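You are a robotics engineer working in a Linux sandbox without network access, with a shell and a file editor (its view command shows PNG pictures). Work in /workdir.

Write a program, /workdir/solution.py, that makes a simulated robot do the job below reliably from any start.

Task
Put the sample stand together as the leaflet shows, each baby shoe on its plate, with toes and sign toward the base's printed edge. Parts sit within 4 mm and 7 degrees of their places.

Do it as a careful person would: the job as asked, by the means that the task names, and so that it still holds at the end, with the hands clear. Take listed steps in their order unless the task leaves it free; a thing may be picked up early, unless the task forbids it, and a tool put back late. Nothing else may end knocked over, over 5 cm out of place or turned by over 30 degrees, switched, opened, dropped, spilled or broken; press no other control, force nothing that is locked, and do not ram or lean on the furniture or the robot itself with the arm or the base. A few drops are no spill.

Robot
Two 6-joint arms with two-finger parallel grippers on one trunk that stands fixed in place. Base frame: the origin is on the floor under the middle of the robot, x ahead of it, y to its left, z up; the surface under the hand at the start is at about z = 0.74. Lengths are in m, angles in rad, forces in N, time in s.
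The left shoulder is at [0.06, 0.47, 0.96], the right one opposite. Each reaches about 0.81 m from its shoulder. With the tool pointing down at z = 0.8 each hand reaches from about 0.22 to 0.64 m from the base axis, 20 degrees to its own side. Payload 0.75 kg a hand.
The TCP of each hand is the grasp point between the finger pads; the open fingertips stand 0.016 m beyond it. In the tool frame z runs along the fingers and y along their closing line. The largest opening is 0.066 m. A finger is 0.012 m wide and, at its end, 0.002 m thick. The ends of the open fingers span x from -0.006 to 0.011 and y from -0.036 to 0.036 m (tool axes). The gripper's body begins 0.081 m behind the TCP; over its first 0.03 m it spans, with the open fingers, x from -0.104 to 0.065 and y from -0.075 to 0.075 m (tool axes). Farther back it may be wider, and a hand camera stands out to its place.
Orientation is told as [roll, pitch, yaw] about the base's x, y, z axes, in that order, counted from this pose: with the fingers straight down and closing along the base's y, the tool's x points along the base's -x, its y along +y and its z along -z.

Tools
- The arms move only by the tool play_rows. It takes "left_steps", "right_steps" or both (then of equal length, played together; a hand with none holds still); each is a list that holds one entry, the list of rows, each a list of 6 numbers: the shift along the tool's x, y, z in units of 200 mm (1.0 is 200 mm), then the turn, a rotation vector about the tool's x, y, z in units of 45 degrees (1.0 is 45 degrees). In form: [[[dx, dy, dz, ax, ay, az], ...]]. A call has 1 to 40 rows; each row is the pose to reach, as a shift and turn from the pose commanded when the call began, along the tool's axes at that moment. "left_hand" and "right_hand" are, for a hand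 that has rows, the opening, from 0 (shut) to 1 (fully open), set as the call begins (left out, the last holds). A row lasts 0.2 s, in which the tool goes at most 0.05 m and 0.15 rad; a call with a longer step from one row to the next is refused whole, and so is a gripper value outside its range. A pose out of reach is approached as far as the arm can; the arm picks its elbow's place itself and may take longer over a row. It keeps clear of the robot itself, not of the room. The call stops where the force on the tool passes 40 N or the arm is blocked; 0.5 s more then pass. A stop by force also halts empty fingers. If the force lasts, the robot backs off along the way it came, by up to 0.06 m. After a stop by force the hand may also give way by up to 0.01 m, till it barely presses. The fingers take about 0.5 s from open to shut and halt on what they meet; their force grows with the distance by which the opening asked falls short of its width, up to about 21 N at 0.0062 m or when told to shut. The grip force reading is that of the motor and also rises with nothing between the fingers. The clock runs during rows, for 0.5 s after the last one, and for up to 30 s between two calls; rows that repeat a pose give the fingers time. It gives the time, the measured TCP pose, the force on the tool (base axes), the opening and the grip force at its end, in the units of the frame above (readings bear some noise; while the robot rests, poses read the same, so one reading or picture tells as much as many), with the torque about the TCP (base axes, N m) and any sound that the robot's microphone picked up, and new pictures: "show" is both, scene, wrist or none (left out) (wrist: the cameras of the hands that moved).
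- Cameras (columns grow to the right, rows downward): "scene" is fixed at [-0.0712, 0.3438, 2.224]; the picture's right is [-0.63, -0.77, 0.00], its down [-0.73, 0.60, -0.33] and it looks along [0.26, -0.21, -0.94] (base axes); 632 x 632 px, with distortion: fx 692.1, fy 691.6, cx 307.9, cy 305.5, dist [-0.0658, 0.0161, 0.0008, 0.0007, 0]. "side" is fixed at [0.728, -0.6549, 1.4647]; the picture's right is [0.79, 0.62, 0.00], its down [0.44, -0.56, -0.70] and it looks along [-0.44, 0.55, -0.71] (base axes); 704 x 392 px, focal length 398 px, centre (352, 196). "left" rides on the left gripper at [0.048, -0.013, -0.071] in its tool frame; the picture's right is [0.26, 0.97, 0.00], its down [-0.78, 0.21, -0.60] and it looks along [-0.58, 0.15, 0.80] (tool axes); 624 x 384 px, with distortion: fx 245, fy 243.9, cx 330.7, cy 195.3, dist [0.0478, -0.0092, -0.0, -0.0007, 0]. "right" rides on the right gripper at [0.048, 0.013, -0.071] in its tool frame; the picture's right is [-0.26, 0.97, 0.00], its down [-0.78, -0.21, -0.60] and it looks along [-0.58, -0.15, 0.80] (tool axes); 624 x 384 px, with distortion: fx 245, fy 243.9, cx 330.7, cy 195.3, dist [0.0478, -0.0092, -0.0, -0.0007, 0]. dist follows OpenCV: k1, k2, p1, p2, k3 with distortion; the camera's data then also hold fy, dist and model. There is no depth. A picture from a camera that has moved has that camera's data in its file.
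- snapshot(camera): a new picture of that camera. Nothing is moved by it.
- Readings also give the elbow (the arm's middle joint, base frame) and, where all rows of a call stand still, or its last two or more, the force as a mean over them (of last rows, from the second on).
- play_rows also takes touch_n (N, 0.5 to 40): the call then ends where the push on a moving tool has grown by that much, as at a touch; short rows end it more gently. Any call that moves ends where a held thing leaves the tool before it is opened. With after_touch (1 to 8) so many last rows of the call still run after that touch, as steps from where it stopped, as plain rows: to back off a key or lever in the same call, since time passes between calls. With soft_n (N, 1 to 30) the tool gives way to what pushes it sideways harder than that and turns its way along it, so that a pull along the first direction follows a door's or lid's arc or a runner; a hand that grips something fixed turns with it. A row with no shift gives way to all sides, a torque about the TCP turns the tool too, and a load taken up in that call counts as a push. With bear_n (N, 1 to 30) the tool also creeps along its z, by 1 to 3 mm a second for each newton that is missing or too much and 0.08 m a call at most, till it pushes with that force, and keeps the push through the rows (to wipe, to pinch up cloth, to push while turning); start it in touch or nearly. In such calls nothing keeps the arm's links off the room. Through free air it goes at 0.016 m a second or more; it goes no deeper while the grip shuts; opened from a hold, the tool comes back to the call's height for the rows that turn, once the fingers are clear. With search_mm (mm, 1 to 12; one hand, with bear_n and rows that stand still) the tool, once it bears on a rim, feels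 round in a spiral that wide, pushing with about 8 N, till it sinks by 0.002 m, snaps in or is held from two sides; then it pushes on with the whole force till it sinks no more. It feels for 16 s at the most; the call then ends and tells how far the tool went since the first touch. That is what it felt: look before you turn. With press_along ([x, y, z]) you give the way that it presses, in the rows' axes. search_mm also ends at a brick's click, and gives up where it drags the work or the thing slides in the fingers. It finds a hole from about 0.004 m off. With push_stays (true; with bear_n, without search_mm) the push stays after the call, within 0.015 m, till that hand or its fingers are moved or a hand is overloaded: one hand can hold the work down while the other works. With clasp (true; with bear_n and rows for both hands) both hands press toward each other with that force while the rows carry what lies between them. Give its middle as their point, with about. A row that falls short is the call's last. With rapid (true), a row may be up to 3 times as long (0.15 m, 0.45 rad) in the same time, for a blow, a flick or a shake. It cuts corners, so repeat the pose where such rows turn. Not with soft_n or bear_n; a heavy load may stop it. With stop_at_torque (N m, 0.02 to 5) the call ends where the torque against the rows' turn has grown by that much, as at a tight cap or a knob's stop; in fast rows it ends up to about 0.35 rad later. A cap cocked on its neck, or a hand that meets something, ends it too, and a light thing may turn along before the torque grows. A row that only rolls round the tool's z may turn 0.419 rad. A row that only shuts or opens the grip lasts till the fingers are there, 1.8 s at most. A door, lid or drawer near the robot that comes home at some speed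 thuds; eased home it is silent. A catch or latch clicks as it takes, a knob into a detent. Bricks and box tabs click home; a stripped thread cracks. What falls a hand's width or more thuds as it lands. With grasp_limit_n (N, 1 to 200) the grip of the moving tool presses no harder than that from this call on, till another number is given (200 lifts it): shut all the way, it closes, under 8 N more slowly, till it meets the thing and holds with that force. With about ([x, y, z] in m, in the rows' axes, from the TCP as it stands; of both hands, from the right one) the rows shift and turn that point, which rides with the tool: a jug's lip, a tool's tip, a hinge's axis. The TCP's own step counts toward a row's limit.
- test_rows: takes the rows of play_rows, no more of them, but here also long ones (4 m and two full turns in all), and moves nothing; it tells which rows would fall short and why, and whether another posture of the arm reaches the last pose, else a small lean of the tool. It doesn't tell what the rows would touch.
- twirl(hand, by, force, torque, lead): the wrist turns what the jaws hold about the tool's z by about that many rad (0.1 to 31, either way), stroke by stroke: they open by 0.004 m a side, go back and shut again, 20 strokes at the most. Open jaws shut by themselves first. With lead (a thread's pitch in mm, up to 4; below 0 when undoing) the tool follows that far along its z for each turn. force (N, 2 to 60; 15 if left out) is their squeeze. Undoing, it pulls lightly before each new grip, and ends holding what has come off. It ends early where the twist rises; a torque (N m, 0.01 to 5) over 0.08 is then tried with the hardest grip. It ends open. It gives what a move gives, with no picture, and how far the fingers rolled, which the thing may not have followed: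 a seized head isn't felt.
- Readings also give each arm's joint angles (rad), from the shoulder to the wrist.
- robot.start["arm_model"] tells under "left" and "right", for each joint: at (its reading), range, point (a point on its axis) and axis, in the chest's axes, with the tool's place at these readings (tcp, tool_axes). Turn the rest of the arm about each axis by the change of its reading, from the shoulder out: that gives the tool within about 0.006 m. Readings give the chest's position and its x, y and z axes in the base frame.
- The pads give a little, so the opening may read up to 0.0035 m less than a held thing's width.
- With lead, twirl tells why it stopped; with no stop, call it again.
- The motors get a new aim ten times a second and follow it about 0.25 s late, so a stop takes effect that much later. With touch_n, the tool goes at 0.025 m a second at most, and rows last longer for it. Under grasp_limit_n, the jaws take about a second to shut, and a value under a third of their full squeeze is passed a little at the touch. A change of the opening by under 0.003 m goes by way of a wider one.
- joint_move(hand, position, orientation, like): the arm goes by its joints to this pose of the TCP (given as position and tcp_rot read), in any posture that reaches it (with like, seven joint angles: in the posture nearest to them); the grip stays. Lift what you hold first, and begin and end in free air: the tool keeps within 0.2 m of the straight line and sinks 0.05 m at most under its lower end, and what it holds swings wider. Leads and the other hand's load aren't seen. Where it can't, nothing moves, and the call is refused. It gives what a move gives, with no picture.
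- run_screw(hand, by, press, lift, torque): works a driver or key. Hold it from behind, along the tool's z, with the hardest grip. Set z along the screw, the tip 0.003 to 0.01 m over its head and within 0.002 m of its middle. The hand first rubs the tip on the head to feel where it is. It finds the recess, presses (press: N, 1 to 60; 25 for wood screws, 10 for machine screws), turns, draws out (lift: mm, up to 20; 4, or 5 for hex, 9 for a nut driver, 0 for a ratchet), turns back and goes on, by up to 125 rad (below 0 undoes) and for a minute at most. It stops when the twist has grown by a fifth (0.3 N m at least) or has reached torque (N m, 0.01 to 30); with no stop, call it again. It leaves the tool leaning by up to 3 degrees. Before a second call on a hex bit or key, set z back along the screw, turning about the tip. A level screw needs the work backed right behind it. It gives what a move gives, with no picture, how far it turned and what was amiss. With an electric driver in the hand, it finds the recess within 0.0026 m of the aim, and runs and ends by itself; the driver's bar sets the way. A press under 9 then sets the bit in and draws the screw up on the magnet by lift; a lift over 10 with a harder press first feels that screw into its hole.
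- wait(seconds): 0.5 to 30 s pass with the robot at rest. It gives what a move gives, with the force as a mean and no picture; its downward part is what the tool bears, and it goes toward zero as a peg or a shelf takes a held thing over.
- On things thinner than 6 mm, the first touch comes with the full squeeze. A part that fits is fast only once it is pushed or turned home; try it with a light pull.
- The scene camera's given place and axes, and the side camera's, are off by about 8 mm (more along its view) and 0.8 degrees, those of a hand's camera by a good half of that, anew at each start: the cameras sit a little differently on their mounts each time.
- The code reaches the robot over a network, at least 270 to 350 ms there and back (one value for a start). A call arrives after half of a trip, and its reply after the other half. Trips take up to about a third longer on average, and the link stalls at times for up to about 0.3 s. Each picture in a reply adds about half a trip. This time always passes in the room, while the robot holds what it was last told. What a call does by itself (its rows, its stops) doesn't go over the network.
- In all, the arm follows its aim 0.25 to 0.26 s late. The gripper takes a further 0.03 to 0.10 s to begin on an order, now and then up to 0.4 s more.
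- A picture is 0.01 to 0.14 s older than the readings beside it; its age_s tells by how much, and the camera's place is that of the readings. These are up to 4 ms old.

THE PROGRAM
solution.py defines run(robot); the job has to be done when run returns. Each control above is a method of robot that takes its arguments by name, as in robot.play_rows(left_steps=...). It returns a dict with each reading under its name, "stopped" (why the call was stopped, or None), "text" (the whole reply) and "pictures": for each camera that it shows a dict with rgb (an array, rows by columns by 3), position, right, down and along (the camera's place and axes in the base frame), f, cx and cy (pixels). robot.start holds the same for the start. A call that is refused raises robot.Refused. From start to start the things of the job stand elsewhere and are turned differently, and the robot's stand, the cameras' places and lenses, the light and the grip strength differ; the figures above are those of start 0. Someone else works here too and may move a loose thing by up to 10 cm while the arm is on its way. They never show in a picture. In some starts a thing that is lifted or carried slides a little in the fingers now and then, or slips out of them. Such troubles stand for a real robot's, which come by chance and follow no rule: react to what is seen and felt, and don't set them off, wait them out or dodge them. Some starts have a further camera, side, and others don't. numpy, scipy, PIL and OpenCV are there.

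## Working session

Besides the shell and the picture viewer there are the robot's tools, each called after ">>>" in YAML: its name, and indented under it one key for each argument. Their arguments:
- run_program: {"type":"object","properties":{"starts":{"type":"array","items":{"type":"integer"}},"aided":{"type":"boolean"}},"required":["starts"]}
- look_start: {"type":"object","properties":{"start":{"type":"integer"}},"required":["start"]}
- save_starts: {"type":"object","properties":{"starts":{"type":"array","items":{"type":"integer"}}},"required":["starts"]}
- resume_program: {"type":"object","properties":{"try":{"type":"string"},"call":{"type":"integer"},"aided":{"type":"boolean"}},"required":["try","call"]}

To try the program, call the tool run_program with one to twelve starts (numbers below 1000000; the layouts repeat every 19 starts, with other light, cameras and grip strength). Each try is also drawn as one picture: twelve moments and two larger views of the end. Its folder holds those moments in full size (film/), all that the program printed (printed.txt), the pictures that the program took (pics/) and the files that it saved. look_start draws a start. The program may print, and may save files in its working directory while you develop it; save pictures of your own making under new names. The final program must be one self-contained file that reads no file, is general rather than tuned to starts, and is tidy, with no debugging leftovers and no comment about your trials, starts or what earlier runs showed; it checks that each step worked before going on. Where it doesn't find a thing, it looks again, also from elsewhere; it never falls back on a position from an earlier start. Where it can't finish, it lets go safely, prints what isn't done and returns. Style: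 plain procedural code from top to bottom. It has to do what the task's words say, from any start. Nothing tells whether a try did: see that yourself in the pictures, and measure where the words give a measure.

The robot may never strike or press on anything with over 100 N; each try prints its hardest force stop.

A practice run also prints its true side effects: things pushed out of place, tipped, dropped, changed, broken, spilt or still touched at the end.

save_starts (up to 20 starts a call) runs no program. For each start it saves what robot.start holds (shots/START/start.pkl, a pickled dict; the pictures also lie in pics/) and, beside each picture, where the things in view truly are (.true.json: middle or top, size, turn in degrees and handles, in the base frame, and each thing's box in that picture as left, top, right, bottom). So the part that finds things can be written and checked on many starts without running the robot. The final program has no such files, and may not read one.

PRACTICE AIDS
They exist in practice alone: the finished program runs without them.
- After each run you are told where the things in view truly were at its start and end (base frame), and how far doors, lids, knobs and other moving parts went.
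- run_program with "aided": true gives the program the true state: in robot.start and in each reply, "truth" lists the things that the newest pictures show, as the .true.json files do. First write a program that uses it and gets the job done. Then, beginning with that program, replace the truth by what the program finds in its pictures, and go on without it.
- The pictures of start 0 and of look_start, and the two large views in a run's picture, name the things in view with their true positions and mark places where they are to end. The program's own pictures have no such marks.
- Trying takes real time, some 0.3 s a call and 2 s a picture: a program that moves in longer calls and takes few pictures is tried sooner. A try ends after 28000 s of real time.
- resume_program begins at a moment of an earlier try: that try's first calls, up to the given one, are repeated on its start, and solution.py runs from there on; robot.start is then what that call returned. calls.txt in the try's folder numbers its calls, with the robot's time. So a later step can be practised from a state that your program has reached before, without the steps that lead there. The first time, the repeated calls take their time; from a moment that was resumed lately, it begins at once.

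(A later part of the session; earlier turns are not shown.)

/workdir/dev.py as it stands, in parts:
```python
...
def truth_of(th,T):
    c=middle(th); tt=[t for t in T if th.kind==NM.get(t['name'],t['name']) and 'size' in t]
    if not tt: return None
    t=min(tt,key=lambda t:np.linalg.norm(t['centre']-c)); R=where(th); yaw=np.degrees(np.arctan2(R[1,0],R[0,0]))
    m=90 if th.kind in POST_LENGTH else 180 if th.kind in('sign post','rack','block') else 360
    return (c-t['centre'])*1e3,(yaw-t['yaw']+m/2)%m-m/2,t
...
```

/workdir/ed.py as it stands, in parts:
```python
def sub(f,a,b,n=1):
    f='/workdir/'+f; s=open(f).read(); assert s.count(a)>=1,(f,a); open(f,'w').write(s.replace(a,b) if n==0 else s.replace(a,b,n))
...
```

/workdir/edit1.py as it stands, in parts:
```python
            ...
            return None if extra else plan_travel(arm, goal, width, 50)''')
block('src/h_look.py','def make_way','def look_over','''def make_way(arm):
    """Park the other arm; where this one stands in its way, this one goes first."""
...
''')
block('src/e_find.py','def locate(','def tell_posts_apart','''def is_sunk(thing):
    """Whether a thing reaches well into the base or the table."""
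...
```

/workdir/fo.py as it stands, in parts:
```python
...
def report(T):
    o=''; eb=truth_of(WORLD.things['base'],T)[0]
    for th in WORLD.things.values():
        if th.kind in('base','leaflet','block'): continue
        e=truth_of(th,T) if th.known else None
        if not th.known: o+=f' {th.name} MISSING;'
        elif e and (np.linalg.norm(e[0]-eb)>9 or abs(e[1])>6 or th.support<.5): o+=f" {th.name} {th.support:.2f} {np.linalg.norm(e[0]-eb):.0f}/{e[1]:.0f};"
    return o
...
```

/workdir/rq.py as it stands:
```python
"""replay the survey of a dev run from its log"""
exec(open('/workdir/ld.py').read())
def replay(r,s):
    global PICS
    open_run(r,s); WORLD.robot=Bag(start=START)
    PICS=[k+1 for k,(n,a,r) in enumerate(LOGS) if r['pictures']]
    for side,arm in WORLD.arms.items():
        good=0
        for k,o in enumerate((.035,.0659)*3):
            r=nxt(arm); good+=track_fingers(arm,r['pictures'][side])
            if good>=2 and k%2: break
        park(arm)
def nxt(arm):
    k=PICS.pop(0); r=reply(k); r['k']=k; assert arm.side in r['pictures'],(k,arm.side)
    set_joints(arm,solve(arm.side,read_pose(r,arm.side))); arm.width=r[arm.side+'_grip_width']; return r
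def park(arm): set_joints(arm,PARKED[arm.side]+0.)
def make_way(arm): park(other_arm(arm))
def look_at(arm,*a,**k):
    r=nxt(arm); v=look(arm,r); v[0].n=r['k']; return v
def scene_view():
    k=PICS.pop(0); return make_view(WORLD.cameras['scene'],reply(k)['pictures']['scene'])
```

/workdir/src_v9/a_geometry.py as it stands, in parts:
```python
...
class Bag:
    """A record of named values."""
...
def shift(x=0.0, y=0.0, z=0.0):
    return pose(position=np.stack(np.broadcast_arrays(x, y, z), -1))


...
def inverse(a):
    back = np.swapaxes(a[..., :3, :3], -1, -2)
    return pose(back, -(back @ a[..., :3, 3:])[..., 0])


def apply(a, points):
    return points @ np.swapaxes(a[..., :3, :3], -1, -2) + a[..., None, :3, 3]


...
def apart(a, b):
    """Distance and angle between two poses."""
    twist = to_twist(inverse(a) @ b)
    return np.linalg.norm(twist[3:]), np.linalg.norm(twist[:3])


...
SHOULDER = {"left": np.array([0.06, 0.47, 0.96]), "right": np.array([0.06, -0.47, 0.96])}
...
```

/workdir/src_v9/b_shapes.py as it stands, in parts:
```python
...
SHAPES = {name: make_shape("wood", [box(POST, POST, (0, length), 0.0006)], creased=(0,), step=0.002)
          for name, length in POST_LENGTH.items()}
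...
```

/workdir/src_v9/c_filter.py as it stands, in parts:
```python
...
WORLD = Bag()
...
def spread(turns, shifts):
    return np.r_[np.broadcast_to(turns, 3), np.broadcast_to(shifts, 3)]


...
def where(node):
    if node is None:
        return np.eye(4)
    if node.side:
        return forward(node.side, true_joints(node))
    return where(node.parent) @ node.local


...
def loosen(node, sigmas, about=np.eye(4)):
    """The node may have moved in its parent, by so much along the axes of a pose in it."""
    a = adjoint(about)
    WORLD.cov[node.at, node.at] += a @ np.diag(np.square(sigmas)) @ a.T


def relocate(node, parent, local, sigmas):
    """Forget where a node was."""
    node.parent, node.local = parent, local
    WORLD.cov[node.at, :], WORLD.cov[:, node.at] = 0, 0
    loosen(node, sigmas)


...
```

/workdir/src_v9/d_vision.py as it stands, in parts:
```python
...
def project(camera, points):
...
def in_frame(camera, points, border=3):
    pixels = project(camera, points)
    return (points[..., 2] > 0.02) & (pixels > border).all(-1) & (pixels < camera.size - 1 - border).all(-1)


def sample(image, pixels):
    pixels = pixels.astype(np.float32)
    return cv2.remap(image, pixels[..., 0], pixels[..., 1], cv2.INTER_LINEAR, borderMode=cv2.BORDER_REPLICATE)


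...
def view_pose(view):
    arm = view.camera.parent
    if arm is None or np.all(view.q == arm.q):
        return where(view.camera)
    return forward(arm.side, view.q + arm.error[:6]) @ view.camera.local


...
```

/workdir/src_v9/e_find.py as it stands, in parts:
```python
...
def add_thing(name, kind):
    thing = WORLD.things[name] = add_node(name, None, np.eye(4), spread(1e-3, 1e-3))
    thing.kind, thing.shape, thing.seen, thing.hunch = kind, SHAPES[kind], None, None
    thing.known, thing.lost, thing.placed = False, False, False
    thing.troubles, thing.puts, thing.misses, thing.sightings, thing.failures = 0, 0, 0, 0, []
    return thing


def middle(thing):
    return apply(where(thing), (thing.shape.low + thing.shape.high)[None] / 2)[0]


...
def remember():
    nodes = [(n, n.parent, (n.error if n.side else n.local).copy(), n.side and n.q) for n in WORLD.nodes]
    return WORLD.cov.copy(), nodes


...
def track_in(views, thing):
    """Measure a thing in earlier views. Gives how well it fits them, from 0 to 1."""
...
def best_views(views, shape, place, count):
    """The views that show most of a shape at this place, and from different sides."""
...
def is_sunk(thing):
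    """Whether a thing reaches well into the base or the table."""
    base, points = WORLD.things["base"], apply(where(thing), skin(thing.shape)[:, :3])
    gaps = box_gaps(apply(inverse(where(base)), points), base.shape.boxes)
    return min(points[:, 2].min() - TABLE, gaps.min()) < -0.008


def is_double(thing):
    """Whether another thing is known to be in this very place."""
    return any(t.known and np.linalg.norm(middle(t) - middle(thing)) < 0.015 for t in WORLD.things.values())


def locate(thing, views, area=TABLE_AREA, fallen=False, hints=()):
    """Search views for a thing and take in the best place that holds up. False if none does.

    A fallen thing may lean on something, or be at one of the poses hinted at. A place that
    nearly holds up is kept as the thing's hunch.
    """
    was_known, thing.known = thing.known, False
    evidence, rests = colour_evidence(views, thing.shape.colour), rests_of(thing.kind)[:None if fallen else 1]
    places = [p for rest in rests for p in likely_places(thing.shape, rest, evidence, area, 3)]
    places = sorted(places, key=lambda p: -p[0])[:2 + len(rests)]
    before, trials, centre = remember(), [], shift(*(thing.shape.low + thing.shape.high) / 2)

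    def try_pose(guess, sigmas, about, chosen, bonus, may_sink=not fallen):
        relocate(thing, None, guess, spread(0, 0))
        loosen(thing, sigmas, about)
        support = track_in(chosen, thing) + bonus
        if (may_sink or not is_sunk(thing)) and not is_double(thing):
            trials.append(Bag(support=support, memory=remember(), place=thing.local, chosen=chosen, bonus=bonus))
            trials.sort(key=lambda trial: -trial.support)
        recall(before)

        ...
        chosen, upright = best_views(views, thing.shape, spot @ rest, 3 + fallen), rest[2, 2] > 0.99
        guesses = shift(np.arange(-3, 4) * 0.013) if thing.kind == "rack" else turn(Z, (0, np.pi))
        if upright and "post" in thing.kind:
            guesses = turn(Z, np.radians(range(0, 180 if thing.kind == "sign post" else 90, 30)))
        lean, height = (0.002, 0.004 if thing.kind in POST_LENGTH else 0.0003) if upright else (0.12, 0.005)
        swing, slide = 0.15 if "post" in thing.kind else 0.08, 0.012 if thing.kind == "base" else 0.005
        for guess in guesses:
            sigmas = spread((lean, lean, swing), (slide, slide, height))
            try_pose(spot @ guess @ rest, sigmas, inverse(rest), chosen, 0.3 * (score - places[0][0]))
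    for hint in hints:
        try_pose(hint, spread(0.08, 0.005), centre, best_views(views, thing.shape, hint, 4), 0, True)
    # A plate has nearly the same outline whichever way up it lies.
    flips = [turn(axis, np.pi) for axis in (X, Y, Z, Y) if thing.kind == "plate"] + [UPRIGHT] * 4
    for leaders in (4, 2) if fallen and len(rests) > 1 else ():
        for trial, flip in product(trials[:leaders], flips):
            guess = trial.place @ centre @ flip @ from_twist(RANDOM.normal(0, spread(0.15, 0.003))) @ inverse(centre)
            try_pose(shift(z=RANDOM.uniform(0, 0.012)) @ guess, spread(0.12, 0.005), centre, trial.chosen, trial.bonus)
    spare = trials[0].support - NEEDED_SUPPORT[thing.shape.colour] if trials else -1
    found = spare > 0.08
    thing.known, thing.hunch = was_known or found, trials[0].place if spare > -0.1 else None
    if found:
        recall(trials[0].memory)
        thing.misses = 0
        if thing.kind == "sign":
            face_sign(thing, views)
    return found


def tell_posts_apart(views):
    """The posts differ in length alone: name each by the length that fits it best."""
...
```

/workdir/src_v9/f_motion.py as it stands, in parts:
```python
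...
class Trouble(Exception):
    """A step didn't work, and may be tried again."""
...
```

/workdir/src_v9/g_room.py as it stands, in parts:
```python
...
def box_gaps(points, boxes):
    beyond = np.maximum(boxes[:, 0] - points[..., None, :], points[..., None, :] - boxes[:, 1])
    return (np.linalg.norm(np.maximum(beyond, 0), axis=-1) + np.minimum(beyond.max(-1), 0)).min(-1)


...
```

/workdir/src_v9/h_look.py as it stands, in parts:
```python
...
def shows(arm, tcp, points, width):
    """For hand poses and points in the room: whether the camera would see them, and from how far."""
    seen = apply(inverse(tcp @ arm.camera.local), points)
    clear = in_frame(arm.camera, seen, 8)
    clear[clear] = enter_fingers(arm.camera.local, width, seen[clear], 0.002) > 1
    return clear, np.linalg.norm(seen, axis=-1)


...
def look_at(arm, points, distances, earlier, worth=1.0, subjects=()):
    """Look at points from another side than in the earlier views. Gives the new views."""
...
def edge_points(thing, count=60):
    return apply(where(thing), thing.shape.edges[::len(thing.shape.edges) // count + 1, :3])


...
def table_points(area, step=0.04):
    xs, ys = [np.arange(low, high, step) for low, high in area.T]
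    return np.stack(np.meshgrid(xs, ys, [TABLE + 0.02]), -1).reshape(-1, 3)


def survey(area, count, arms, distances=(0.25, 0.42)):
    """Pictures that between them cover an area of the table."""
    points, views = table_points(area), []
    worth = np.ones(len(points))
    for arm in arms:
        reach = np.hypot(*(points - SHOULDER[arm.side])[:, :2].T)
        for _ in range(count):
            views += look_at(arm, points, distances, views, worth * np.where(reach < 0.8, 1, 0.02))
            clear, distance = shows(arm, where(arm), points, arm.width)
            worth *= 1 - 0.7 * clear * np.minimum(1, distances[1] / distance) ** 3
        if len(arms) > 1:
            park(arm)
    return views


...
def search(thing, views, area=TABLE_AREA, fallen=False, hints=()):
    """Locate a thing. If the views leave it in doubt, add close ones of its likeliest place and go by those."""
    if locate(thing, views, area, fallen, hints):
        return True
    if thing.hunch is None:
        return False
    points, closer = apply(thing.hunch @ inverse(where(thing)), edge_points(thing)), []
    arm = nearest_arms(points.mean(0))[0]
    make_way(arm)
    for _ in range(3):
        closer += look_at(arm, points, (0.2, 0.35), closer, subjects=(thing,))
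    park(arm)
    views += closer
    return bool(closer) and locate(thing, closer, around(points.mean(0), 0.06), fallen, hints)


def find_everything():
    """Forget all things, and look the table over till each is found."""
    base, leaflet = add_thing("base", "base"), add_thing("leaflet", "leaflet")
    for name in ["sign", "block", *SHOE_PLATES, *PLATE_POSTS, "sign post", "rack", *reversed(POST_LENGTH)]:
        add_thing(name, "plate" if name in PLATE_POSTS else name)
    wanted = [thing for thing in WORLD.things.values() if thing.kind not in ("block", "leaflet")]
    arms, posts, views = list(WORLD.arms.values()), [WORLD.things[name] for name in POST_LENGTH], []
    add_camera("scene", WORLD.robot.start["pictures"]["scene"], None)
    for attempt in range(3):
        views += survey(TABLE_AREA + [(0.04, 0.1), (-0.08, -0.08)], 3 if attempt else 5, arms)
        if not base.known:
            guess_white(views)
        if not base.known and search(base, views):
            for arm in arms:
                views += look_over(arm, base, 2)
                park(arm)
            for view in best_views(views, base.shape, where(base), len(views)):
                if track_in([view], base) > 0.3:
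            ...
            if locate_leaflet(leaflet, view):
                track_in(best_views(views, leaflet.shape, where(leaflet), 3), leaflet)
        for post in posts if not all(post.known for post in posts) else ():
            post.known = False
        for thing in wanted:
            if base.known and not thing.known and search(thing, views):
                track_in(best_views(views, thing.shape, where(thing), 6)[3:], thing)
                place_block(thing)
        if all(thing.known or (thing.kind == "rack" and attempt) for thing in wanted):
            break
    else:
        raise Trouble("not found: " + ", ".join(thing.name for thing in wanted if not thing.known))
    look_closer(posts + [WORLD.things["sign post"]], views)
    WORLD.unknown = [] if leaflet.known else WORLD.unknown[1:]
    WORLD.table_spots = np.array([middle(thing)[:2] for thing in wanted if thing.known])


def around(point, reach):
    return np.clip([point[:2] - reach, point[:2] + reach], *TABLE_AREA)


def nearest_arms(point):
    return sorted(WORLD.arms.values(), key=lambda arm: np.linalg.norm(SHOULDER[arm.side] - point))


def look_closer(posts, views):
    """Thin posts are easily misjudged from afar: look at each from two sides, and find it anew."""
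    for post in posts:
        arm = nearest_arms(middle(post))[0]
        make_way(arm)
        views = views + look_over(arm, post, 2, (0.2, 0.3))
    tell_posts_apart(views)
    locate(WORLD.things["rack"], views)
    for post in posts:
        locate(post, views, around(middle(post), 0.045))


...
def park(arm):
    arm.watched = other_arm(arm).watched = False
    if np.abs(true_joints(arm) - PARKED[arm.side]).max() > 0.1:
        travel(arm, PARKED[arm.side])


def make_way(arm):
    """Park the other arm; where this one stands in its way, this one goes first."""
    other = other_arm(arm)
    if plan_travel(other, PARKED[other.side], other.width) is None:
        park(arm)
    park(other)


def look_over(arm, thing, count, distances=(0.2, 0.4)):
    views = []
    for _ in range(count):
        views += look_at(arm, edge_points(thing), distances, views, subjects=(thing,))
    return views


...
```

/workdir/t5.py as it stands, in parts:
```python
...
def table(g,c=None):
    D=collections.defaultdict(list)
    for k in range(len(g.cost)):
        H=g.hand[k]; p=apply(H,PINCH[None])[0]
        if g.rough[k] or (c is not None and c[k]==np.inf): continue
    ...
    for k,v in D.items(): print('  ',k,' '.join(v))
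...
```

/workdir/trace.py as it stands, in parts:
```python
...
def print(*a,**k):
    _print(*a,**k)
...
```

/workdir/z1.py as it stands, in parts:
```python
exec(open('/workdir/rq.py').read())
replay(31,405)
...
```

```bash
cd /workdir && cat src/g_room.py && sed -n 1,222p src/b_shapes.py | cut -c1-160 | grep -v "^ *[-0-9(]" | head -190
```

```text
# ---------------------------------------------------------------- keeping clear

# Rows of z, radius, y and the xs of balls that fill one finger of the shut hand (mm).
FINGER_BALLS = np.array([(x, y, z, r) for z, r, y, xs in [
    (13.5, 2, 1.6, (0.3, 3.5, 6.8)), (7, 3, 3.3, (-1.7, 2.8, 7.3)), (-1, 4.2, 5.4, (-3.5, 2, 7.7)),
    (-10, 6, 8.2, (-5, 1.4, 7.8)), (-22, 8.2, 11.6, (-7.5, 8)), (-37, 11, 16, (-10, 8.5)),
    (-54, 12, 18, (-16, -1, 13)), (-72, 12, 19, (-21, -6, 9))] for x in xs]) / 1000
BODY_BALLS = np.array([(0, y, -106, 27) for y in (-50, -17, 17, 50)] + [
    (52, 10, -86, 25), (52, -10, -86, 25), (-78, 10, -110, 33), (-78, -10, -110, 33), (-45, 0, -118, 32),
    (35, 0, -115, 30), (0, 0, -145, 42), (0, 0, -195, 45)]) / 1000
# Boxes that cover the leaning leaflet and what is behind it.
LEAFLET_STEPS = np.array([[(-0.216, -0.1 + 0.135 * k / 9, 0), (0.216, 0.2, 0.27 * (k + 1) / 9)] for k in range(9)])
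PARKED = {"left": np.array([0.25, -0.5, 1.9, 0, 1.3, 0]), "right": np.array([-0.25, -0.5, 1.9, 0, 1.3, 0])}


def hand_balls(width):
    finger = FINGER_BALLS + (0, width / 2, 0, 0)
    return np.vstack([finger, finger * (1, -1, 1, 1), BODY_BALLS])


def skin(shape):
    """Small balls on a shape's edges."""
    points = shape.edges[:, :3]
    points = points[np.unique(np.floor(points / 0.012), axis=0, return_index=True)[1]]
    return np.c_[points, np.full(len(points), 0.002)]


def robot_balls(side, q, width, load=None):
    """Centres (one set for each posture) and radii of balls that cover an arm and its load."""
    balls = hand_balls(width) if load is None else np.vstack([hand_balls(width), load])
    centres, radii = arm_balls(side, q)
    centres = np.concatenate([apply(forward(side, q), balls[:, :3]), centres[..., 2:13, :]], -2)
    return centres, np.r_[balls[:, 3], radii[2:13]]


def load_of(arm):
    held = [t for t in WORLD.things.values() if t.parent is arm]
    return np.c_[apply(held[0].local, skin(held[0].shape)[:, :3]), skin(held[0].shape)[:, 3]] if held else None


def obstacles(*left_out):
    """Boxes, with their frames, of the furniture and of all that is known and not in a hand."""
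    found = [(PEDESTAL, np.eye(4))] + WORLD.unknown
    for thing in WORLD.things.values():
        if thing.known and not chain(thing)[-1].side and not any(thing is t for t in left_out):
            found.append((LEAFLET_STEPS if thing.kind == "leaflet" else thing.shape.boxes, where(thing)))
    return found


def box_gaps(points, boxes):
    beyond = np.maximum(boxes[:, 0] - points[..., None, :], points[..., None, :] - boxes[:, 1])
    return (np.linalg.norm(np.maximum(beyond, 0), axis=-1) + np.minimum(beyond.max(-1), 0)).min(-1)


def clearance(centres, radii, blocks, table=True):
    """For each set of balls, the least gap to the blocks and the table, up to 0.06 m."""
    gaps = np.minimum(centres[..., 2] - radii - TABLE if table else 1 + 0 * centres[..., 2], 0.06)
    radii = np.broadcast_to(radii, gaps.shape)
    for boxes, frame in blocks:
        bounds = apply(frame, box(*np.array([boxes[:, 0].min(0), boxes[:, 1].max(0)]).T))
        near = centres[..., 2] - radii < bounds[:, 2].max() + 0.06
        for axis in (0, 1):
            near &= np.abs(centres[..., axis] - bounds[:, axis].mean()) - radii < np.ptp(bounds[:, axis]) / 2 + 0.06
        if near.any():
            gaps[near] = np.minimum(gaps[near], box_gaps(apply(inverse(frame), centres[near]), boxes) - radii[near])
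    return gaps.min(-1)


def ball_gaps(centres, radii, others, other_radii):
    square = (centres**2).sum(-1)[..., None] + (others**2).sum(-1)[..., None, :]
    square = square - 2 * centres @ np.swapaxes(others, -1, -2)
    return (np.sqrt(np.maximum(square, 0)) - radii[:, None] - other_radii).min((-1, -2))


def other_arm(arm):
    return WORLD.arms[SIDES[arm.side == "left"]]


def free_room(arm, q, width, blocks):
    """The clearance of an arm, with its load, in these postures."""
    other = other_arm(arm)
    centres, radii = robot_balls(arm.side, q, width, load_of(arm))
    theirs = robot_balls(other.side, true_joints(other), other.width, load_of(other))
    gaps = clearance(centres, radii, blocks)
    if np.linalg.norm(centres[:, 0] - theirs[0][0], axis=-1).min() < 0.45:
        gaps = np.minimum(gaps, ball_gaps(centres, radii, *theirs))
    return gaps


def travel_length(side, a, b):
    ends = robot_balls(side, np.array([a, b]), 0.03)[0]
    return np.linalg.norm(ends[0] - ends[1], axis=-1).max() + 0.06 * np.abs(a - b).max()


def between(side, a, b, step):
    return np.linspace(a, b, int(travel_length(side, a, b) / step) + 2)[1:]


def plan_travel(arm, goal, width, extra=0):
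    """Postures to pass through on a clear way to the goal; it keeps wide of things where it can."""
    start, blocks = true_joints(arm), obstacles()
    ends = forward(arm.side, np.array([start, goal]))
    stops = [start, goal]
    for end in ends:
        inward = unit((SHOULDER[arm.side] - end[:3, 3]) * (1, 1, 0))
        stops += [solve(arm.side, pose(position=inward * back + Z * up) @ end)
                  for back, up in ((0, 0.04), (0, 0.09), (0.03, 0.15), (0.06, 0.22), (0.12, 0.28), (0.08, 0.06))]
        stops += [solve(arm.side, end @ shift(z=-back)) for back in (0.05, 0.12)]
    for share in np.linspace(0, 1, 5):
        mean = start + (goal - start) * share
        stops += [np.r_[mean[0], lift, bend, 0, 1.3, mean[5]] for lift, bend in ((-0.3, 1.8), (0.1, 1.3), (-0.6, 1.9))]
    stops += [end + RANDOM.normal(0, RANDOM.uniform(0.05, 0.5), 6) for end in (start, goal) * extra]
    stops = np.array(stops)
    room = free_room(arm, stops, width, blocks)
    usable = np.r_[True, True, (room[2:] > 0.008) & (joint_room(stops[2:]) > 0)]
    stops, room = stops[usable], room[usable]
    balls = robot_balls(arm.side, stops, width)[0][:, ::4]
    lengths = np.linalg.norm(balls[:, None] - balls, axis=-1).max(-1)
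    cost = lengths + 0.06 * np.abs(stops[:, None] - stops).max(-1) + 0.03
    checked = set()
    while True:
        total, before = dijkstra(np.where(np.isfinite(cost), cost, 0), indices=1, return_predecessors=True)
        if not np.isfinite(total[0]):
            return None if extra else plan_travel(arm, goal, width, 50)
        route = [0]
        while route[-1] != 1:
            route.append(before[route[-1]])
        legs = [leg for leg in zip(route, route[1:]) if frozenset(leg) not in checked]
        if not legs:
            return stops[route]
        for i, j in legs:
            checked.add(frozenset((i, j)))
            way = between(arm.side, stops[i], stops[j], 0.012)
            gaps = free_room(arm, way, width, blocks)
            gone = np.linspace(0, 1, len(way) + 1)[1:] * len(way) * 0.012
            least = np.minimum(room[i] - 0.002 + 0.1 * gone, room[j] - 0.002 + 0.1 * (gone[-1] - gone))
            blocked = (gaps < np.minimum(least, 0.012)).any()
            cost[i, j] = cost[j, i] = np.inf if blocked else cost[i, j] + 0.15 * np.sum((1 - gaps / 0.06) ** 2)


def travel(arm, goal, opening=None, **options):
    """Take the hand to a pose, or the arm to a posture, by a clear way."""
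    goal = solve(arm.side, goal) if goal.ndim == 2 else goal
    route = plan_travel(arm, goal, max(arm.width, opening or 0))
    if route is None or joint_room(goal) < -0.12:
        raise Trouble(f"no clear way for the {arm.name}")
    path = [q for a, b in zip(route, route[1:]) for q in between(arm.side, a, b, 0.04)]
    if len(path) > 1:
        path = [(route[0] * 2 + path[0]) / 3] + path[:-1] + [(path[-2] + 2 * path[-1]) / 3, path[-1]]
    return follow(arm, path, opening, **options)


# ---------------------------------------------------------------- colours
# Ranges of log(red / green), log(blue / green) and log(green), all against white. A line
# between two colours is known by the one that comes first here.

COLOURS = {"yellow": ((0.04, 0.15), (-0.9, -0.33), (-1.4, 0.2)),
           "pink": ((0.15, 0.38), (0.04, 0.18), (-1.2, 0.1)),
           "blue": ((-0.25, -0.11), (0.07, 0.22), (-1.1, 0.2)),
           "sign": ((0.05, 0.2), (0.24, 0.6), (-1.1, -0.1)),
           "rose": ((0.5, 0.8), (0.2, 0.36), (-1.4, -0.6)),
           "lilac": ((0.04, 0.1), (0.3, 0.41), (-1.1, -0.25)),
           "sole": ((-0.02, 0.04), (0.04, 0.1), (-0.6, 0.5)),
           "blush": ((0.03, 0.11), (0.02, 0.09), (-0.8, 0.3)),
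           "grey": ((-0.07, -0.03), (0.05, 0.11), (-1.2, -0.35)),
           "white": ((-0.02, 0.025), (-0.03, 0.022), (-0.25, 0.5)),
           "paper": ((-0.02, 0.025), (-0.03, 0.022), (-0.3, 0.5)),
           "card": ((-0.02, 0.03), (-0.03, 0.03), (-0.5, 0.5)),
           "wood": ((0.15, 0.3), (-0.4, -0.17), (-1.2, -0.1)),
           "plate": ((0.03, 0.11), (0.12, 0.28), (-1.6, -0.55)),
           "black": ((-0.04, 0.035), (-0.03, 0.09), (-2.6, -1.15)),
           "slate": ((-0.08, -0.02), (0.05, 0.13), (-1.4, -0.87)),
           "dark": ((-1, 1), (-1, 1), (-9, -0.85))}
HUES, RANGES, COLOUR_FADE = list(COLOURS), np.array(list(COLOURS.values()), np.float32), (0.035, 0.05, 0.35)

# ---------------------------------------------------------------- shapes
# A thing's frame has its origin under its middle, z up, toes along +y and print facing -y.


def box(x, y, z, bevel=0.0):
    """Corner points of a box; x and y are widths or ranges, z is a range."""
    x, y = [(-s / 2, s / 2) if np.isscalar(s) else s for s in (x, y)]
    points = []
    for inset in ((bevel, 0), (0, bevel)):
        points += [(a, b, c) for a in (x[0] + inset[0], x[1] - inset[0])
                   for b in (y[0] + inset[1], y[1] - inset[1]) for c in z]
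    return np.unique(points, axis=0)


def slab(outline, levels):
    """Points of a prism from rows of (y, half width)."""
    return np.array([(s * w, y, z) for y, w in outline for s in (-1, 1) for z in levels])


def spaced(a, b, step):
    count = max(1, int(round(np.linalg.norm(b - a) / step)))
    return [a + (b - a) * (k + 0.5) / count for k in range(count)]


def make_shape(colour, solids, creased=(), front=None, step=0.003, slack=0.0002):
    """A union of convex solids, with sample points on its edges.

    Each row of edges holds a point, the edge's direction, the normals of the faces to its left
    and right, and whether it shows between them; sides holds the colours of those faces.
    creased lists the solids whose sharp edges show. front is the normal of the one face that
    has the colour, if the others are plain card. slack is how far the model may be off.
    """
    planes, edges = [], []
    for index, points in enumerate(solids):
        hull = ConvexHull(points)
        planes.append(np.unique(hull.equations.round(7), axis=0))
        for i, j in [(i, j) for i, near in enumerate(hull.neighbors) for j in near if i < j]:
            left, right = hull.equations[i, :3], hull.equations[j, :3]
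            a, b = points[np.intersect1d(hull.simplices[i], hull.simplices[j])]
            if left @ right < 0.99999 and np.linalg.norm(b - a) > 0.0012:
                sharp = index in creased and left @ right < 0.3
                edges += [np.r_[p, unit(np.cross(left, right)), left, right, sharp] for p in spaced(a, b, step)]
    edges = np.array(edges)
    for faces in planes:
        for first, second in ((6, 9), (9, 6)):
            beside = edges[:, :3] + 0.0004 * edges[:, first:first + 3] - 0.0002 * edges[:, second:second + 3]
            edges = edges[(beside @ faces[:, :3].T + faces[:, 3]).max(1) > 0]
    sides = np.full((len(edges), 2), HUES.index(colour))
    if front is not None:
        sides[edges[:, 6:12].reshape(-1, 2, 3) @ front < 0.9] = HUES.index("card")
    boxes = np.array([(p.min(0), p.max(0)) for p in solids])
    return Bag(colour=colour, planes=planes, edges=edges, sides=sides, mesh=None, slack=slack,
               boxes=boxes, low=boxes[:, 0].min(0), high=boxes[:, 1].max(0), corners=np.vstack(solids))


def paint(shape, patches):
    """Give a shape a finer skin to be seen by: grids of points, closed in each row, with a colour for each cell."""
    edges, sides, lengths, triangles, hues = [], [], [], [], []
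    for grid, cells in patches:
        a, b, c, d = grid[:-1], np.roll(grid, -1, 1)[:-1], np.roll(grid, -1, 1)[1:], grid[1:]
        faces = np.dstack([unit(np.cross(c - a, d - b)), cells])
        for start, end, left, right in ((a[1:], b[1:], faces[1:], faces[:-1]), (d, a, faces, np.roll(faces, 1, 1))):
            for share in (0.25, 0.75):
                rows = [start + (end - start) * share, unit(end - start), left[..., :3], right[..., :3],
                        left[..., 3] != right[..., 3]]
                edges.append(np.dstack(rows).reshape(-1, 13))
                sides.append(np.c_[left[..., 3].ravel(), right[..., 3].ravel()])
                lengths.append(np.linalg.norm(end - start, axis=-1).ravel() / 2)
        triangles += [np.stack(corners, 2).reshape(-1, 3, 3) for corners in ((a, b, c), (a, c, d))]
        hues += [cells.ravel()] * 2
    keep = np.diff(np.floor(np.cumsum(np.concatenate(lengths)) / 0.003), prepend=0) > 0
    shape.edges, shape.sides = np.vstack(edges)[keep], np.vstack(sides)[keep].astype(int)
    shape.mesh = np.vstack(triangles), np.concatenate(hues)
    return shape


BASE_TOP, HOLE, HOLE_FLOOR = 0.024, 0.0168, 0.005
HOLES = {"short post": (-0.1, -0.025), "medium post": (0, -0.025), "long post": (0.1, -0.025), "sign post": (0, 0.082)}
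POST, POST_LENGTH = 0.016, {"short post": 0.055, "medium post": 0.085, "long post": 0.115}
SOCKET_DEPTH, PLATE_TOP = 0.014, 0.019
SLOT_FLOOR, SIGN_POST_TOP = 0.17, 0.182
SLOT_WALL = np.array([(x, y, z) for x in (-0.02, 0.02) for y, z in (
SOLE = [(-0.07, 0.007), (-0.0675, 0.0143), (-0.063, 0.02), (-0.054, 0.0242), (-0.04, 0.0253), (-0.015, 0.025),


def add_rims(shape, rims, mouths):
    """Add a shape's edges against the dark: rims (ends, step and face) and the mouths of square holes."""
    for side in (mouths[:, None] @ turn(Z, np.arange(4) * np.pi / 2)).reshape(-1, 4, 4):
        rims = rims + [(*apply(side, np.array([(0.006, -HOLE / 2, 0), (-0.006, -HOLE / 2, 0)])), 0.002, side[:3, 2])]
    edges = [np.r_[p, unit(b - a), face, face, 1] for a, b, step, face in rims for p in spaced(a, b, step)]
    shape.edges = np.vstack([shape.edges, edges])
    shape.sides = np.vstack([shape.sides, np.tile([HUES.index(shape.colour), HUES.index("dark")], (len(edges), 1))])
    return shape


def base_shape():
    """The base is seen by the rims of its bright top and of its holes alone."""
    shape, rims = make_shape("white", [box(0.3, 0.21, (0, BASE_TOP), 0.012)]), []
    shape.edges, shape.sides = shape.edges[:0], shape.sides[:0]
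    for k, (w, d) in enumerate([(0.128, 0.105), (0.083, 0.15)] * 2):
        rims.append((*apply(turn(Z, k * np.pi / 2), np.array([(-w, -d, BASE_TOP), (w, -d, BASE_TOP)])), 0.006, Z))
    return add_rims(shape, rims, np.array([shift(*spot, BASE_TOP) for spot in HOLES.values()]))


def plate_shape():
    deck = (SOCKET_DEPTH, PLATE_TOP)
    solids = [slab(SOLE[:6], deck), slab(SOLE[5:7], deck), slab(SOLE[6:], deck),
              slab(SOLE[:4], (deck[0], 0.025)), box(0.028, 0.028, (0, deck[0]))]
    return add_rims(make_shape("plate", solids, creased=(0, 1, 2), slack=0.0003), [], turn(X, [np.pi]))


# One half of a shoe, in tenths of a mm. Each row is a ring from the heel to the toe, going up from the
# sole and down inside: first the rings' x, then their y, then their z.
SHOE_RINGS = np.array([
# The back and front edges of the strap (x, y, z), and the side of the loop at the heel (y, z).
STRAP = np.array([
LOOP = np.array([(-663, -636, -662, -727, -764, -756, -692), (430, 520, 641, 661, 616, 556, 504)]).T / 10000
TRIMS = {"yellow": ("grey", "grey"), "pink": ("rose", "blush"), "blue": ("lilac", "lilac")}


def shoe_shape(colour):
    """The upper with its sole, heel patch, collar and dark inside; the strap; the loop at the heel."""
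    upper, sole, heel, collar, dark = [HUES.index(name) for name in (colour, "sole", *TRIMS[colour], "dark")]
    rings = np.hstack([SHOE_RINGS, SHOE_RINGS[:, -2::-1] * (-1, 1, 1)])
    body = CubicSpline(np.arange(19), rings, axis=1, bc_type="periodic")(np.arange(54) / 3)
    body = np.vstack([body[:1] * (0, 1, 1), body, body[-1:] * (0, 1, 1)])
    column = np.minimum(np.arange(54), np.arange(54)[::-1])
    cells = ([dark] + [sole] * 3 + [np.where(column < 9, heel, upper)] + [upper] * 3
             + [np.where(column < 15, collar, upper)] * 5 + [dark])
    strap = CubicSpline(np.arange(9), STRAP, axis=1)(np.linspace(0, 8, 21))
    strap = np.stack([*strap, *((strap[::-1] - 0.03 * Z) * (0.9, 1, 0.9) + 0.03 * Z)], 1)
    loop = np.array([[(x, y, z) for y, z in LOOP] for x in (-0.0042, -0.0042, 0.0042, 0.0042)])
    loop[[0, 3], :, 1:] = LOOP.mean(0)
    points = rings[[0, 2, 4, 5, 6, 8, 9]].reshape(-1, 3)
    solids = [points[(low < points[:, 1]) & (points[:, 1] < high)]
              for low, high in ((-1, -0.01), (-0.025, 0.014), (0.005, 1))]
    shape = make_shape(colour, solids + [STRAP.reshape(-1, 3), loop.reshape(-1, 3)], step=0.1, slack=0.0004)
    return paint(shape, [(body, np.array([np.broadcast_to(row, 54) for row in cells])),


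SHAPES = {name: make_shape("wood", [box(POST, POST, (0, length), 0.0006)], creased=(0,), step=0.002)
          for name, length in POST_LENGTH.items()}
SHAPES["base"] = base_shape()
SHAPES["plate"] = plate_shape()
SHAPES["sign post"] = make_shape("black", [
    box(POST, POST, (0, 0.162), 0.0006), box(0.04, 0.016, (0.162, SLOT_FLOOR)),
    SLOT_WALL, SLOT_WALL * (1, -1, 1)], creased=(2, 3), step=0.002)
SHAPES["sign"] = make_shape("sign", [box(0.15, 0.005, (0, 0.07))], creased=(0,), front=-Y, step=0.002)
SHAPES["rack"] = add_rims(make_shape("slate", [box(0.21, 0.06, (0, 0.02))], step=0.005, slack=0.0005),
                          [], shift(np.array([-0.075, -0.025, 0.025, 0.075]), 0, 0.02))
SHAPES["block"] = make_shape("wood", [box(0.08, 0.05, (0, 0.018))], slack=0.0005)
for shoe_colour in ("yellow", "pink", "blue"):
    SHAPES[shoe_colour + " shoe"] = shoe_shape(shoe_colour)

SHEET = shift(y=-0.0965) @ turn(X, np.radians(63))
SHAPES["leaflet"] = make_shape("paper", [apply(SHEET, box(0.42, (0, 0.297), (-0.002, 0)))], step=0.008, slack=0.001)

# The finger on the +y side of the shut hand: its solids, and straight edges with their outward sides.
FINGER = make_shape("black", [
    np.array([(8.5, 0, 15.8), (-1.4, 0, 15.4), (8.5, 2.2, 15.8), (-1.4, 2.2, 15.4), (18.6, 24.4, -35),
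    np.array([(20 + 4.5 * np.sin(a), y, -50 + 11 * np.cos(a)) for a in np.linspace(0, 2 * np.pi, 13)[1:]
              for y in (6.2, 25.2)]) / 1000,
    box((-0.033, 0.0205), (0.007, 0.026), (-0.095, -0.059))])
FINGER_EDGES = [((0.0092, 0.0037, 0.0116), (0.0170, 0.0210, -0.0277), Y),
```

```bash
cd /workdir && grep -h "isn't seen where" runs/*/printed.txt | sort | uniq -c | sort -rn; grep -l "post isn't seen where" runs/*/printed.txt; ls -d runs/*/ | wc -l; du -sh runs; df -h . | tail -1; nproc
```

```text
     14 sign: the sign post isn't seen where it was
     10 pink shoe: the middle plate isn't seen where it was
      9 the middle plate isn't seen where it was
      5 blue shoe: the high plate isn't seen where it was
      4 yellow shoe: the low plate isn't seen where it was
      4 the low plate isn't seen where it was
      4 middle plate: the middle plate isn't seen where it was
      4 blue shoe: the blue shoe isn't seen where it was
      3 the yellow shoe isn't seen where it was
      3 the high plate isn't seen where it was
      2 high plate: the high plate isn't seen where it was
      1 yellow shoe: the yellow shoe isn't seen where it was
      1 the sign post isn't seen where it was
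      1 the sign isn't seen where it was
      1 the pink shoe isn't seen where it was
      1 the long post isn't seen where it was
      1 sign: the sign isn't seen where it was
      1 sign post: the sign post isn't seen where it was
      1 short post: the short post isn't seen where it was
      1 short post: the base isn't seen where it was
      1 pink shoe: the pink shoe isn't seen where it was
      1 medium post: the medium post isn't seen where it was
      1 low plate: the low plate isn't seen where it was
      1 long post: the long post isn't seen where it was
runs/018_start3/printed.txt
runs/019_start13/printed.txt
runs/020_start10/printed.txt
runs/022_start27/printed.txt
runs/023_start21/printed.txt
runs/031_start405/printed.txt
128
15G	runs
/dev/vda        252G   17G   65G  20% /
2
```

```bash
cd /workdir && for f in 018_start3 020_start10 022_start27 023_start21; do echo == $f; grep -h -A4 "post isn't seen where" runs/$f/trace.txt | cut -c1-170 | head -12; done; grep -h "^#.* find_again" runs/0[23]*/trace.txt | cut -d' ' -f3- | sort | uniq -c | sort -rn
```

```text
== 018_start3
!! sign: the sign post isn't seen where it was
#403 recover sign
#404 set_in left hand sign 0
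  #407 hold w3.9 | sign T67/0 (0,-2,1)y-1t1 | sign p F31/3 (-7,85,64)y-89t90 [sign post F31/3]
#407 watch left hand sign [567.7 247.2 926.8] sign post
--
!! sign: the sign post isn't seen where it was
#410 recover sign
#410 set_in left hand sign 0
  #412 hold w3.9 | sign T66/0 (0,-2,1)y-0t1 | sign p F35/4 (-7,85,64)y-89t90 [sign post F35/4]
#412 watch left hand sign [567.7 247.2 926.8] sign post
--
== 020_start10
!! medium post: the medium post isn't seen where it was
#148 recover medium post
#148 find_again medium post
  #151 look w35.5 | medium - -
  #152 look w35.5 | medium - -
--
!! long post: the long post isn't seen where it was
#263 recover long post
#263 find_again long post
  #264 look w35.6 | long p T85/1 (262,130,10)y9t180
  #265 look w35.6 | long p - (262,130,10)y9t180
== 022_start27
!! short post: the short post isn't seen where it was
#351 recover short post
#351 find_again short post
  #352 look w35.8 | short  F2/0 (51,-2,20)y-32t90
  #353 look w35.8 | short  - (51,-2,20)y-32t90
== 023_start21
!! the sign post isn't seen where it was
#180 recover
#180 find_again sign post
  #181 look w36.2 | sign p F3/0 (-21,36,65)y-66t101
  #183 look w36.2 | sign p - (-21,36,65)y-66t101
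     18 middle plate
     13 low plate
      6 high plate
      5 sign post
      5 short post
      5 pink shoe
      4 rack
      4 long post
      4 blue shoe
      4 base
      3 yellow shoe
      2 sign
      2 medium post
```

```bash
cd /workdir && cat ed.py && cat > edit2.py <<'EOF'
from ed import *
sub('src/e_find.py','thing.kind, thing.shape, thing.seen, thing.hunch = kind, SHAPES[kind], None, None','thing.kind, thing.shape, thing.seen, thing.hunches = kind, SHAPES[kind], None, []')
sub('src/e_find.py','''    """Whether another thing is known to be in this very place."""
    return any(t.known and np.linalg.norm(middle(t) - middle(thing)) < 0.015 for t in WORLD.things.values())
''','''    """Whether another thing is known to be in this very place, as when a short post is seen in a long one."""
    within = lambda a, b: box_gaps(apply(inverse(where(b)), middle(a)[None]), b.shape.boxes)[0] < 0.004
    others = [t for t in WORLD.things.values() if t.known]
    if any(within(t, thing) or within(thing, t) for t in others if t.shape.colour == thing.shape.colour):
        return True
    return any(np.linalg.norm(middle(t) - middle(thing)) < 0.015 for t in others)
''')
sub('src/e_find.py','''    A fallen thing may lean on something, or be at one of the poses hinted at. A place that
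    nearly holds up is kept as the thing's hunch.
''','''    A fallen thing may lean on something, or be at one of the poses hinted at. A place that
    nearly holds up, and the one that best has its colour, are kept as the thing's hunches.
''')
sub('src/e_find.py','''    def try_pose(guess, sigmas, about, chosen, bonus, may_sink=not fallen):
        relocate(thing, None, guess, spread(0, 0))
        loosen(thing, sigmas, about)
        support = track_in(chosen, thing) + bonus
        if (may_sink or not is_sunk(thing)) and not is_double(thing):
            trials.append(Bag(support=support, memory=remember(), place=thing.local, chosen=chosen, bonus=bonus))
''','''    def try_pose(guess, sigmas, about, chosen, score, may_sink=not fallen):
        relocate(thing, None, guess, spread(0, 0))
        loosen(thing, sigmas, about)
        support = track_in(chosen, thing) + 0.3 * (score - top_score)
        if (may_sink or not is_sunk(thing)) and not is_double(thing):
            trials.append(Bag(support=support, memory=remember(), place=thing.local, chosen=chosen, score=score))
''')
sub('src/e_find.py','''    before, trials, centre = remember(), [], shift(*(thing.shape.low + thing.shape.high) / 2)
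''','''    before, trials, centre = remember(), [], shift(*(thing.shape.low + thing.shape.high) / 2)
    top_score = places[0][0] if places else 0
''')
sub('src/e_find.py','inverse(rest), chosen, 0.3 * (score - places[0][0]))','inverse(rest), chosen, score)')
sub('src/e_find.py','best_views(views, thing.shape, hint, 4), 0, True)','best_views(views, thing.shape, hint, 4), top_score, True)')
sub('src/e_find.py','centre, trial.chosen, trial.bonus)','centre, trial.chosen, trial.score)')
sub('src/e_find.py','''    thing.known, thing.hunch = was_known or found, trials[0].place if spare > -0.1 else None
''','''    thing.known, thing.hunches = was_known or found, [trials[0].place] if spare > -0.1 else []
    for trial in sorted(trials, key=lambda trial: -trial.score)[:1]:
        if trial.score > 0.25 and all(apart(trial.place, hunch)[0] > 0.05 for hunch in thing.hunches):
            thing.hunches.append(trial.place)
''')
sub('src/h_look.py','''    """Locate a thing. If the views leave it in doubt, add close ones of its likeliest place and go by those."""
    if locate(thing, views, area, fallen, hints):
        return True
    if thing.hunch is None:
        return False
    points, closer = apply(thing.hunch @ inverse(where(thing)), edge_points(thing)), []
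    arm = nearest_arms(points.mean(0))[0]
    make_way(arm)
    for _ in range(3):
        closer += look_at(arm, points, (0.2, 0.35), closer, subjects=(thing,))
    park(arm)
    views += closer
    return bool(closer) and locate(thing, closer, around(points.mean(0), 0.06), fallen, hints)
''','''    """Locate a thing. If the views leave it in doubt, add close ones of its likeliest places and go by those."""
    if locate(thing, views, area, fallen, hints):
        return True
    for hunch in thing.hunches:
        points, closer = apply(hunch @ inverse(where(thing)), edge_points(thing)), []
        arm = nearest_arms(points.mean(0))[0]
        make_way(arm)
        for _ in range(3):
            closer += look_at(arm, points, (0.2, 0.35), closer, subjects=(thing,))
        park(arm)
        views += closer
        if closer and locate(thing, closer, around(points.mean(0), 0.06), fallen, hints):
            return True
    return False
''')
sub('src/h_look.py','''def survey(area, count, arms, distances=(0.25, 0.42)):
    """Pictures that between them cover an area of the table."""
    points, views = table_points(area), []
    worth = np.ones(len(points))
    for arm in arms:
        reach = np.hypot(*(points - SHOULDER[arm.side])[:, :2].T)
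        for _ in range(count):
            views += look_at(arm, points, distances, views, worth * np.where(reach < 0.8, 1, 0.02))
            clear, distance = shows(arm, where(arm), points, arm.width)
            worth *= 1 - 0.7 * clear * np.minimum(1, distances[1] / distance) ** 3
''','''def unseen(points, views, near):
    """From 0 to 1: how much the views leave unknown at these points."""
    worth = np.ones(len(points))
    for view in views:
        seen = apply(inverse(view_pose(view)), points)
        clear = in_frame(view.camera, seen, 8) & (sample(view.hidden, project(view.camera, seen)[None])[0] < 0.01)
        worth *= 1 - 0.7 * clear * np.minimum(1, near / np.linalg.norm(seen, axis=1)) ** 3
    return worth


def survey(area, count, arms, distances=(0.25, 0.42), earlier=()):
    """Pictures that, with the earlier ones, cover an area of the table."""
    points, views = table_points(area), []
    for arm in arms:
        in_reach = np.where(np.hypot(*(points - SHOULDER[arm.side])[:, :2].T) < 0.8, 1, 0.02)
        for _ in range(count):
            worth = unseen(points, [*earlier, *views], distances[1]) * in_reach
            views += look_at(arm, points, distances, views, worth)
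''')
sub('src/h_look.py','3 if attempt else 5, arms)','3 if attempt else 5, arms, earlier=views)')
sub('src/h_look.py','''        if all(thing.known or (thing.kind == "rack" and attempt) for thing in wanted):
            break
    else:
        raise Trouble("not found: " + ", ".join(thing.name for thing in wanted if not thing.known))
    look_closer(posts + [WORLD.things["sign post"]], views)
''','''        if all(thing.known or (thing.kind == "rack" and attempt) for thing in wanted):
            if look_closer(posts + [WORLD.things["sign post"]], views):
                break
    else:
        raise Trouble("not found: " + ", ".join(thing.name for thing in wanted if not thing.known))
''')
sub('src/h_look.py','''    """Thin posts are easily misjudged from afar: look at each from two sides, and find it anew."""
    for post in posts:
        arm = nearest_arms(middle(post))[0]
        make_way(arm)
        views = views + look_over(arm, post, 2, (0.2, 0.3))
    tell_posts_apart(views)
    locate(WORLD.things["rack"], views)
    for post in posts:
        locate(post, views, around(middle(post), 0.045))
''','''    """Thin posts are easily misjudged from afar: look at each from two sides, and find it anew or forget it."""
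    for post in posts:
        arm = nearest_arms(middle(post))[0]
        make_way(arm)
        views += look_over(arm, post, 2, (0.2, 0.3))
    tell_posts_apart(views)
    locate(WORLD.things["rack"], views)
    for post in posts:
        post.known = locate(post, views, around(middle(post), 0.045))
    return all(post.known for post in posts)
''')
EOF
python3 edit2.py && grep -n "def apart" -A6 src/a_geometry.py; grep -n "def shows" -A3 src/*.py; grep -n "shows(" src/*.py
```

```text
def sub(f,a,b,n=1):
    f='/workdir/'+f; s=open(f).read(); assert s.count(a)>=1,(f,a); open(f,'w').write(s.replace(a,b) if n==0 else s.replace(a,b,n))
def block(f,a,b,new):
    f='/workdir/'+f; s=open(f).read(); i=s.index(a); j=s.index(b,i+1) if b else len(s); open(f,'w').write(s[:i]+new+s[j:])
85:def apart(a, b):
86-    """Distance and angle between two poses."""
87-    twist = to_twist(inverse(a) @ b)
88-    return np.linalg.norm(twist[3:]), np.linalg.norm(twist[:3])
89-
90-
91-def straight(a, b, step, angle_step=0.1):
src/h_look.py:26:def shows(arm, tcp, points, width):
src/h_look.py-27-    """For hand poses and points in the room: whether the camera would see them, and from how far."""
src/h_look.py-28-    seen = apply(inverse(tcp @ arm.camera.local), points)
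src/h_look.py-29-    clear = in_frame(arm.camera, seen, 8)
src/h_look.py:26:def shows(arm, tcp, points, width):
src/h_look.py:61:    clear, distance = shows(arm, tcp, points, arm.width)
```

```bash
cd /workdir && cat > z3.py <<'EOF'
exec(open('/workdir/rq.py').read())
_lc=look_closer; _se=search
def look_closer(p,v):
    r=_lc(p,v)
    if not r: print('   CLOSER FAILED',[t.name for t in p if not t.known])
    return r
_loc=locate; LOW={}
def locate(thing,views,*a,**k):
    r=_loc(thing,views,*a,**k)
    if not r: print('   not located',thing.name,len(views),[h[:2,3]*1e3 for h in thing.hunches])
    return r
for a in sys.argv[1:]:
    r,s=map(int,a.replace('runs/','').split('_start'))
    try:
        replay(r,s); find_everything()
    except Exception as e: print('   ',repr(e))
    T=[t for n,a_,r_ in LOGS[:30] for t in r_.get('truth',[])]+START['truth']; o=''
    for th in WORLD.things.values():
        e=truth_of(th,T) if th.known else None
        if not th.known: o+=f' {th.name} MISSING;'
        elif e and th.kind!='leaflet' and np.linalg.norm(e[0])>14: o+=f' {th.name} {np.linalg.norm(e[0]):.0f};'
    print(r,s,o,flush=True)
EOF
L=$(for d in runs/02[4-9]_* runs/03*_*; do [ -f $d/log.pkl ] && echo $d; done); echo $L | wc -w
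A=$(echo "$L" | tac | awk 'NR%2==0' | head -20); B=$(echo "$L" | tac | awk 'NR%2==1' | head -20)
(python3 z3.py $A > z3a.txt 2>&1 &); timeout 560 python3 z3.py $B > z3b.txt 2>&1; cat z3a.txt z3b.txt
```

```text
43
31 414 
31 412 
   not located rack 14 [array([564.3, 616.9])]
31 410 
31 408 
31 406 
31 404 
    AssertionError((24, 'right'))
30 301  leaflet MISSING; sign MISSING; block MISSING; yellow shoe MISSING; pink shoe MISSING; blue shoe MISSING; low plate MISSING; middle plate MISSING; high plate MISSING; sign post MISSING; rack MISSING; long post MISSING; medium post MISSING; short post MISSING;
30 212 
30 210 
27 84 
27 74 
27 60 
31 415 
31 413 
31 411 
31 409 
31 407 
   not located short post 14 [array([427.1, 509.1])]
31 405 
    AssertionError((29, 'left'))
30 302 
30 213 
30 211 
30 205 
27 80 
```

```bash
cd /workdir && pgrep -af z3.py; echo A; cat z3a.txt; echo B; cat z3b.txt; diff -rq src src_v9
```

```text
A
31 414 
31 412 
   not located rack 14 [array([564.3, 616.9])]
31 410 
31 408 
31 406 
31 404 
    AssertionError((24, 'right'))
30 301  leaflet MISSING; sign MISSING; block MISSING; yellow shoe MISSING; pink shoe MISSING; blue shoe MISSING; low plate MISSING; middle plate MISSING; high plate MISSING; sign post MISSING; rack MISSING; long post MISSING; medium post MISSING; short post MISSING;
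30 212 
30 210 
27 84 
27 74 
27 60 
27 103 
26 61 
26 55 
26 53 
25 51 
   not located rack 14 [array([570.1, 612.9])]
    AssertionError((35, 'left'))
25 49 
25 47 
25 45 
B
31 415 
31 413 
31 411 
31 409 
31 407 
   not located short post 14 [array([427.1, 509.1])]
31 405 
    AssertionError((29, 'left'))
30 302 
30 213 
30 211 
30 205 
27 80 
Files src/e_find.py and src_v9/e_find.py differ
Files src/h_look.py and src_v9/h_look.py differ
```

```bash
cd /workdir && rm -rf src_v10 && cp -r src src_v10 && cat solution_dev.py && cp solution_dev.py solution.py && rm -rf runs/00* runs/01*/st 2>/dev/null; ls runs | head -3; du -sh runs
```

```text
import glob,os
os.environ['OMP_NUM_THREADS']=os.environ['OPENBLAS_NUM_THREADS']='1'
for f in sorted(glob.glob('/workdir/src/[a-z]_*.py')): exec(compile(open(f).read(),f,'exec'))
cv2.setNumThreads(1)
exec(open('/workdir/dev.py').read())
exec(open('/workdir/trace.py').read())
010_start16
011_start16
012_start9
14G	runs
```

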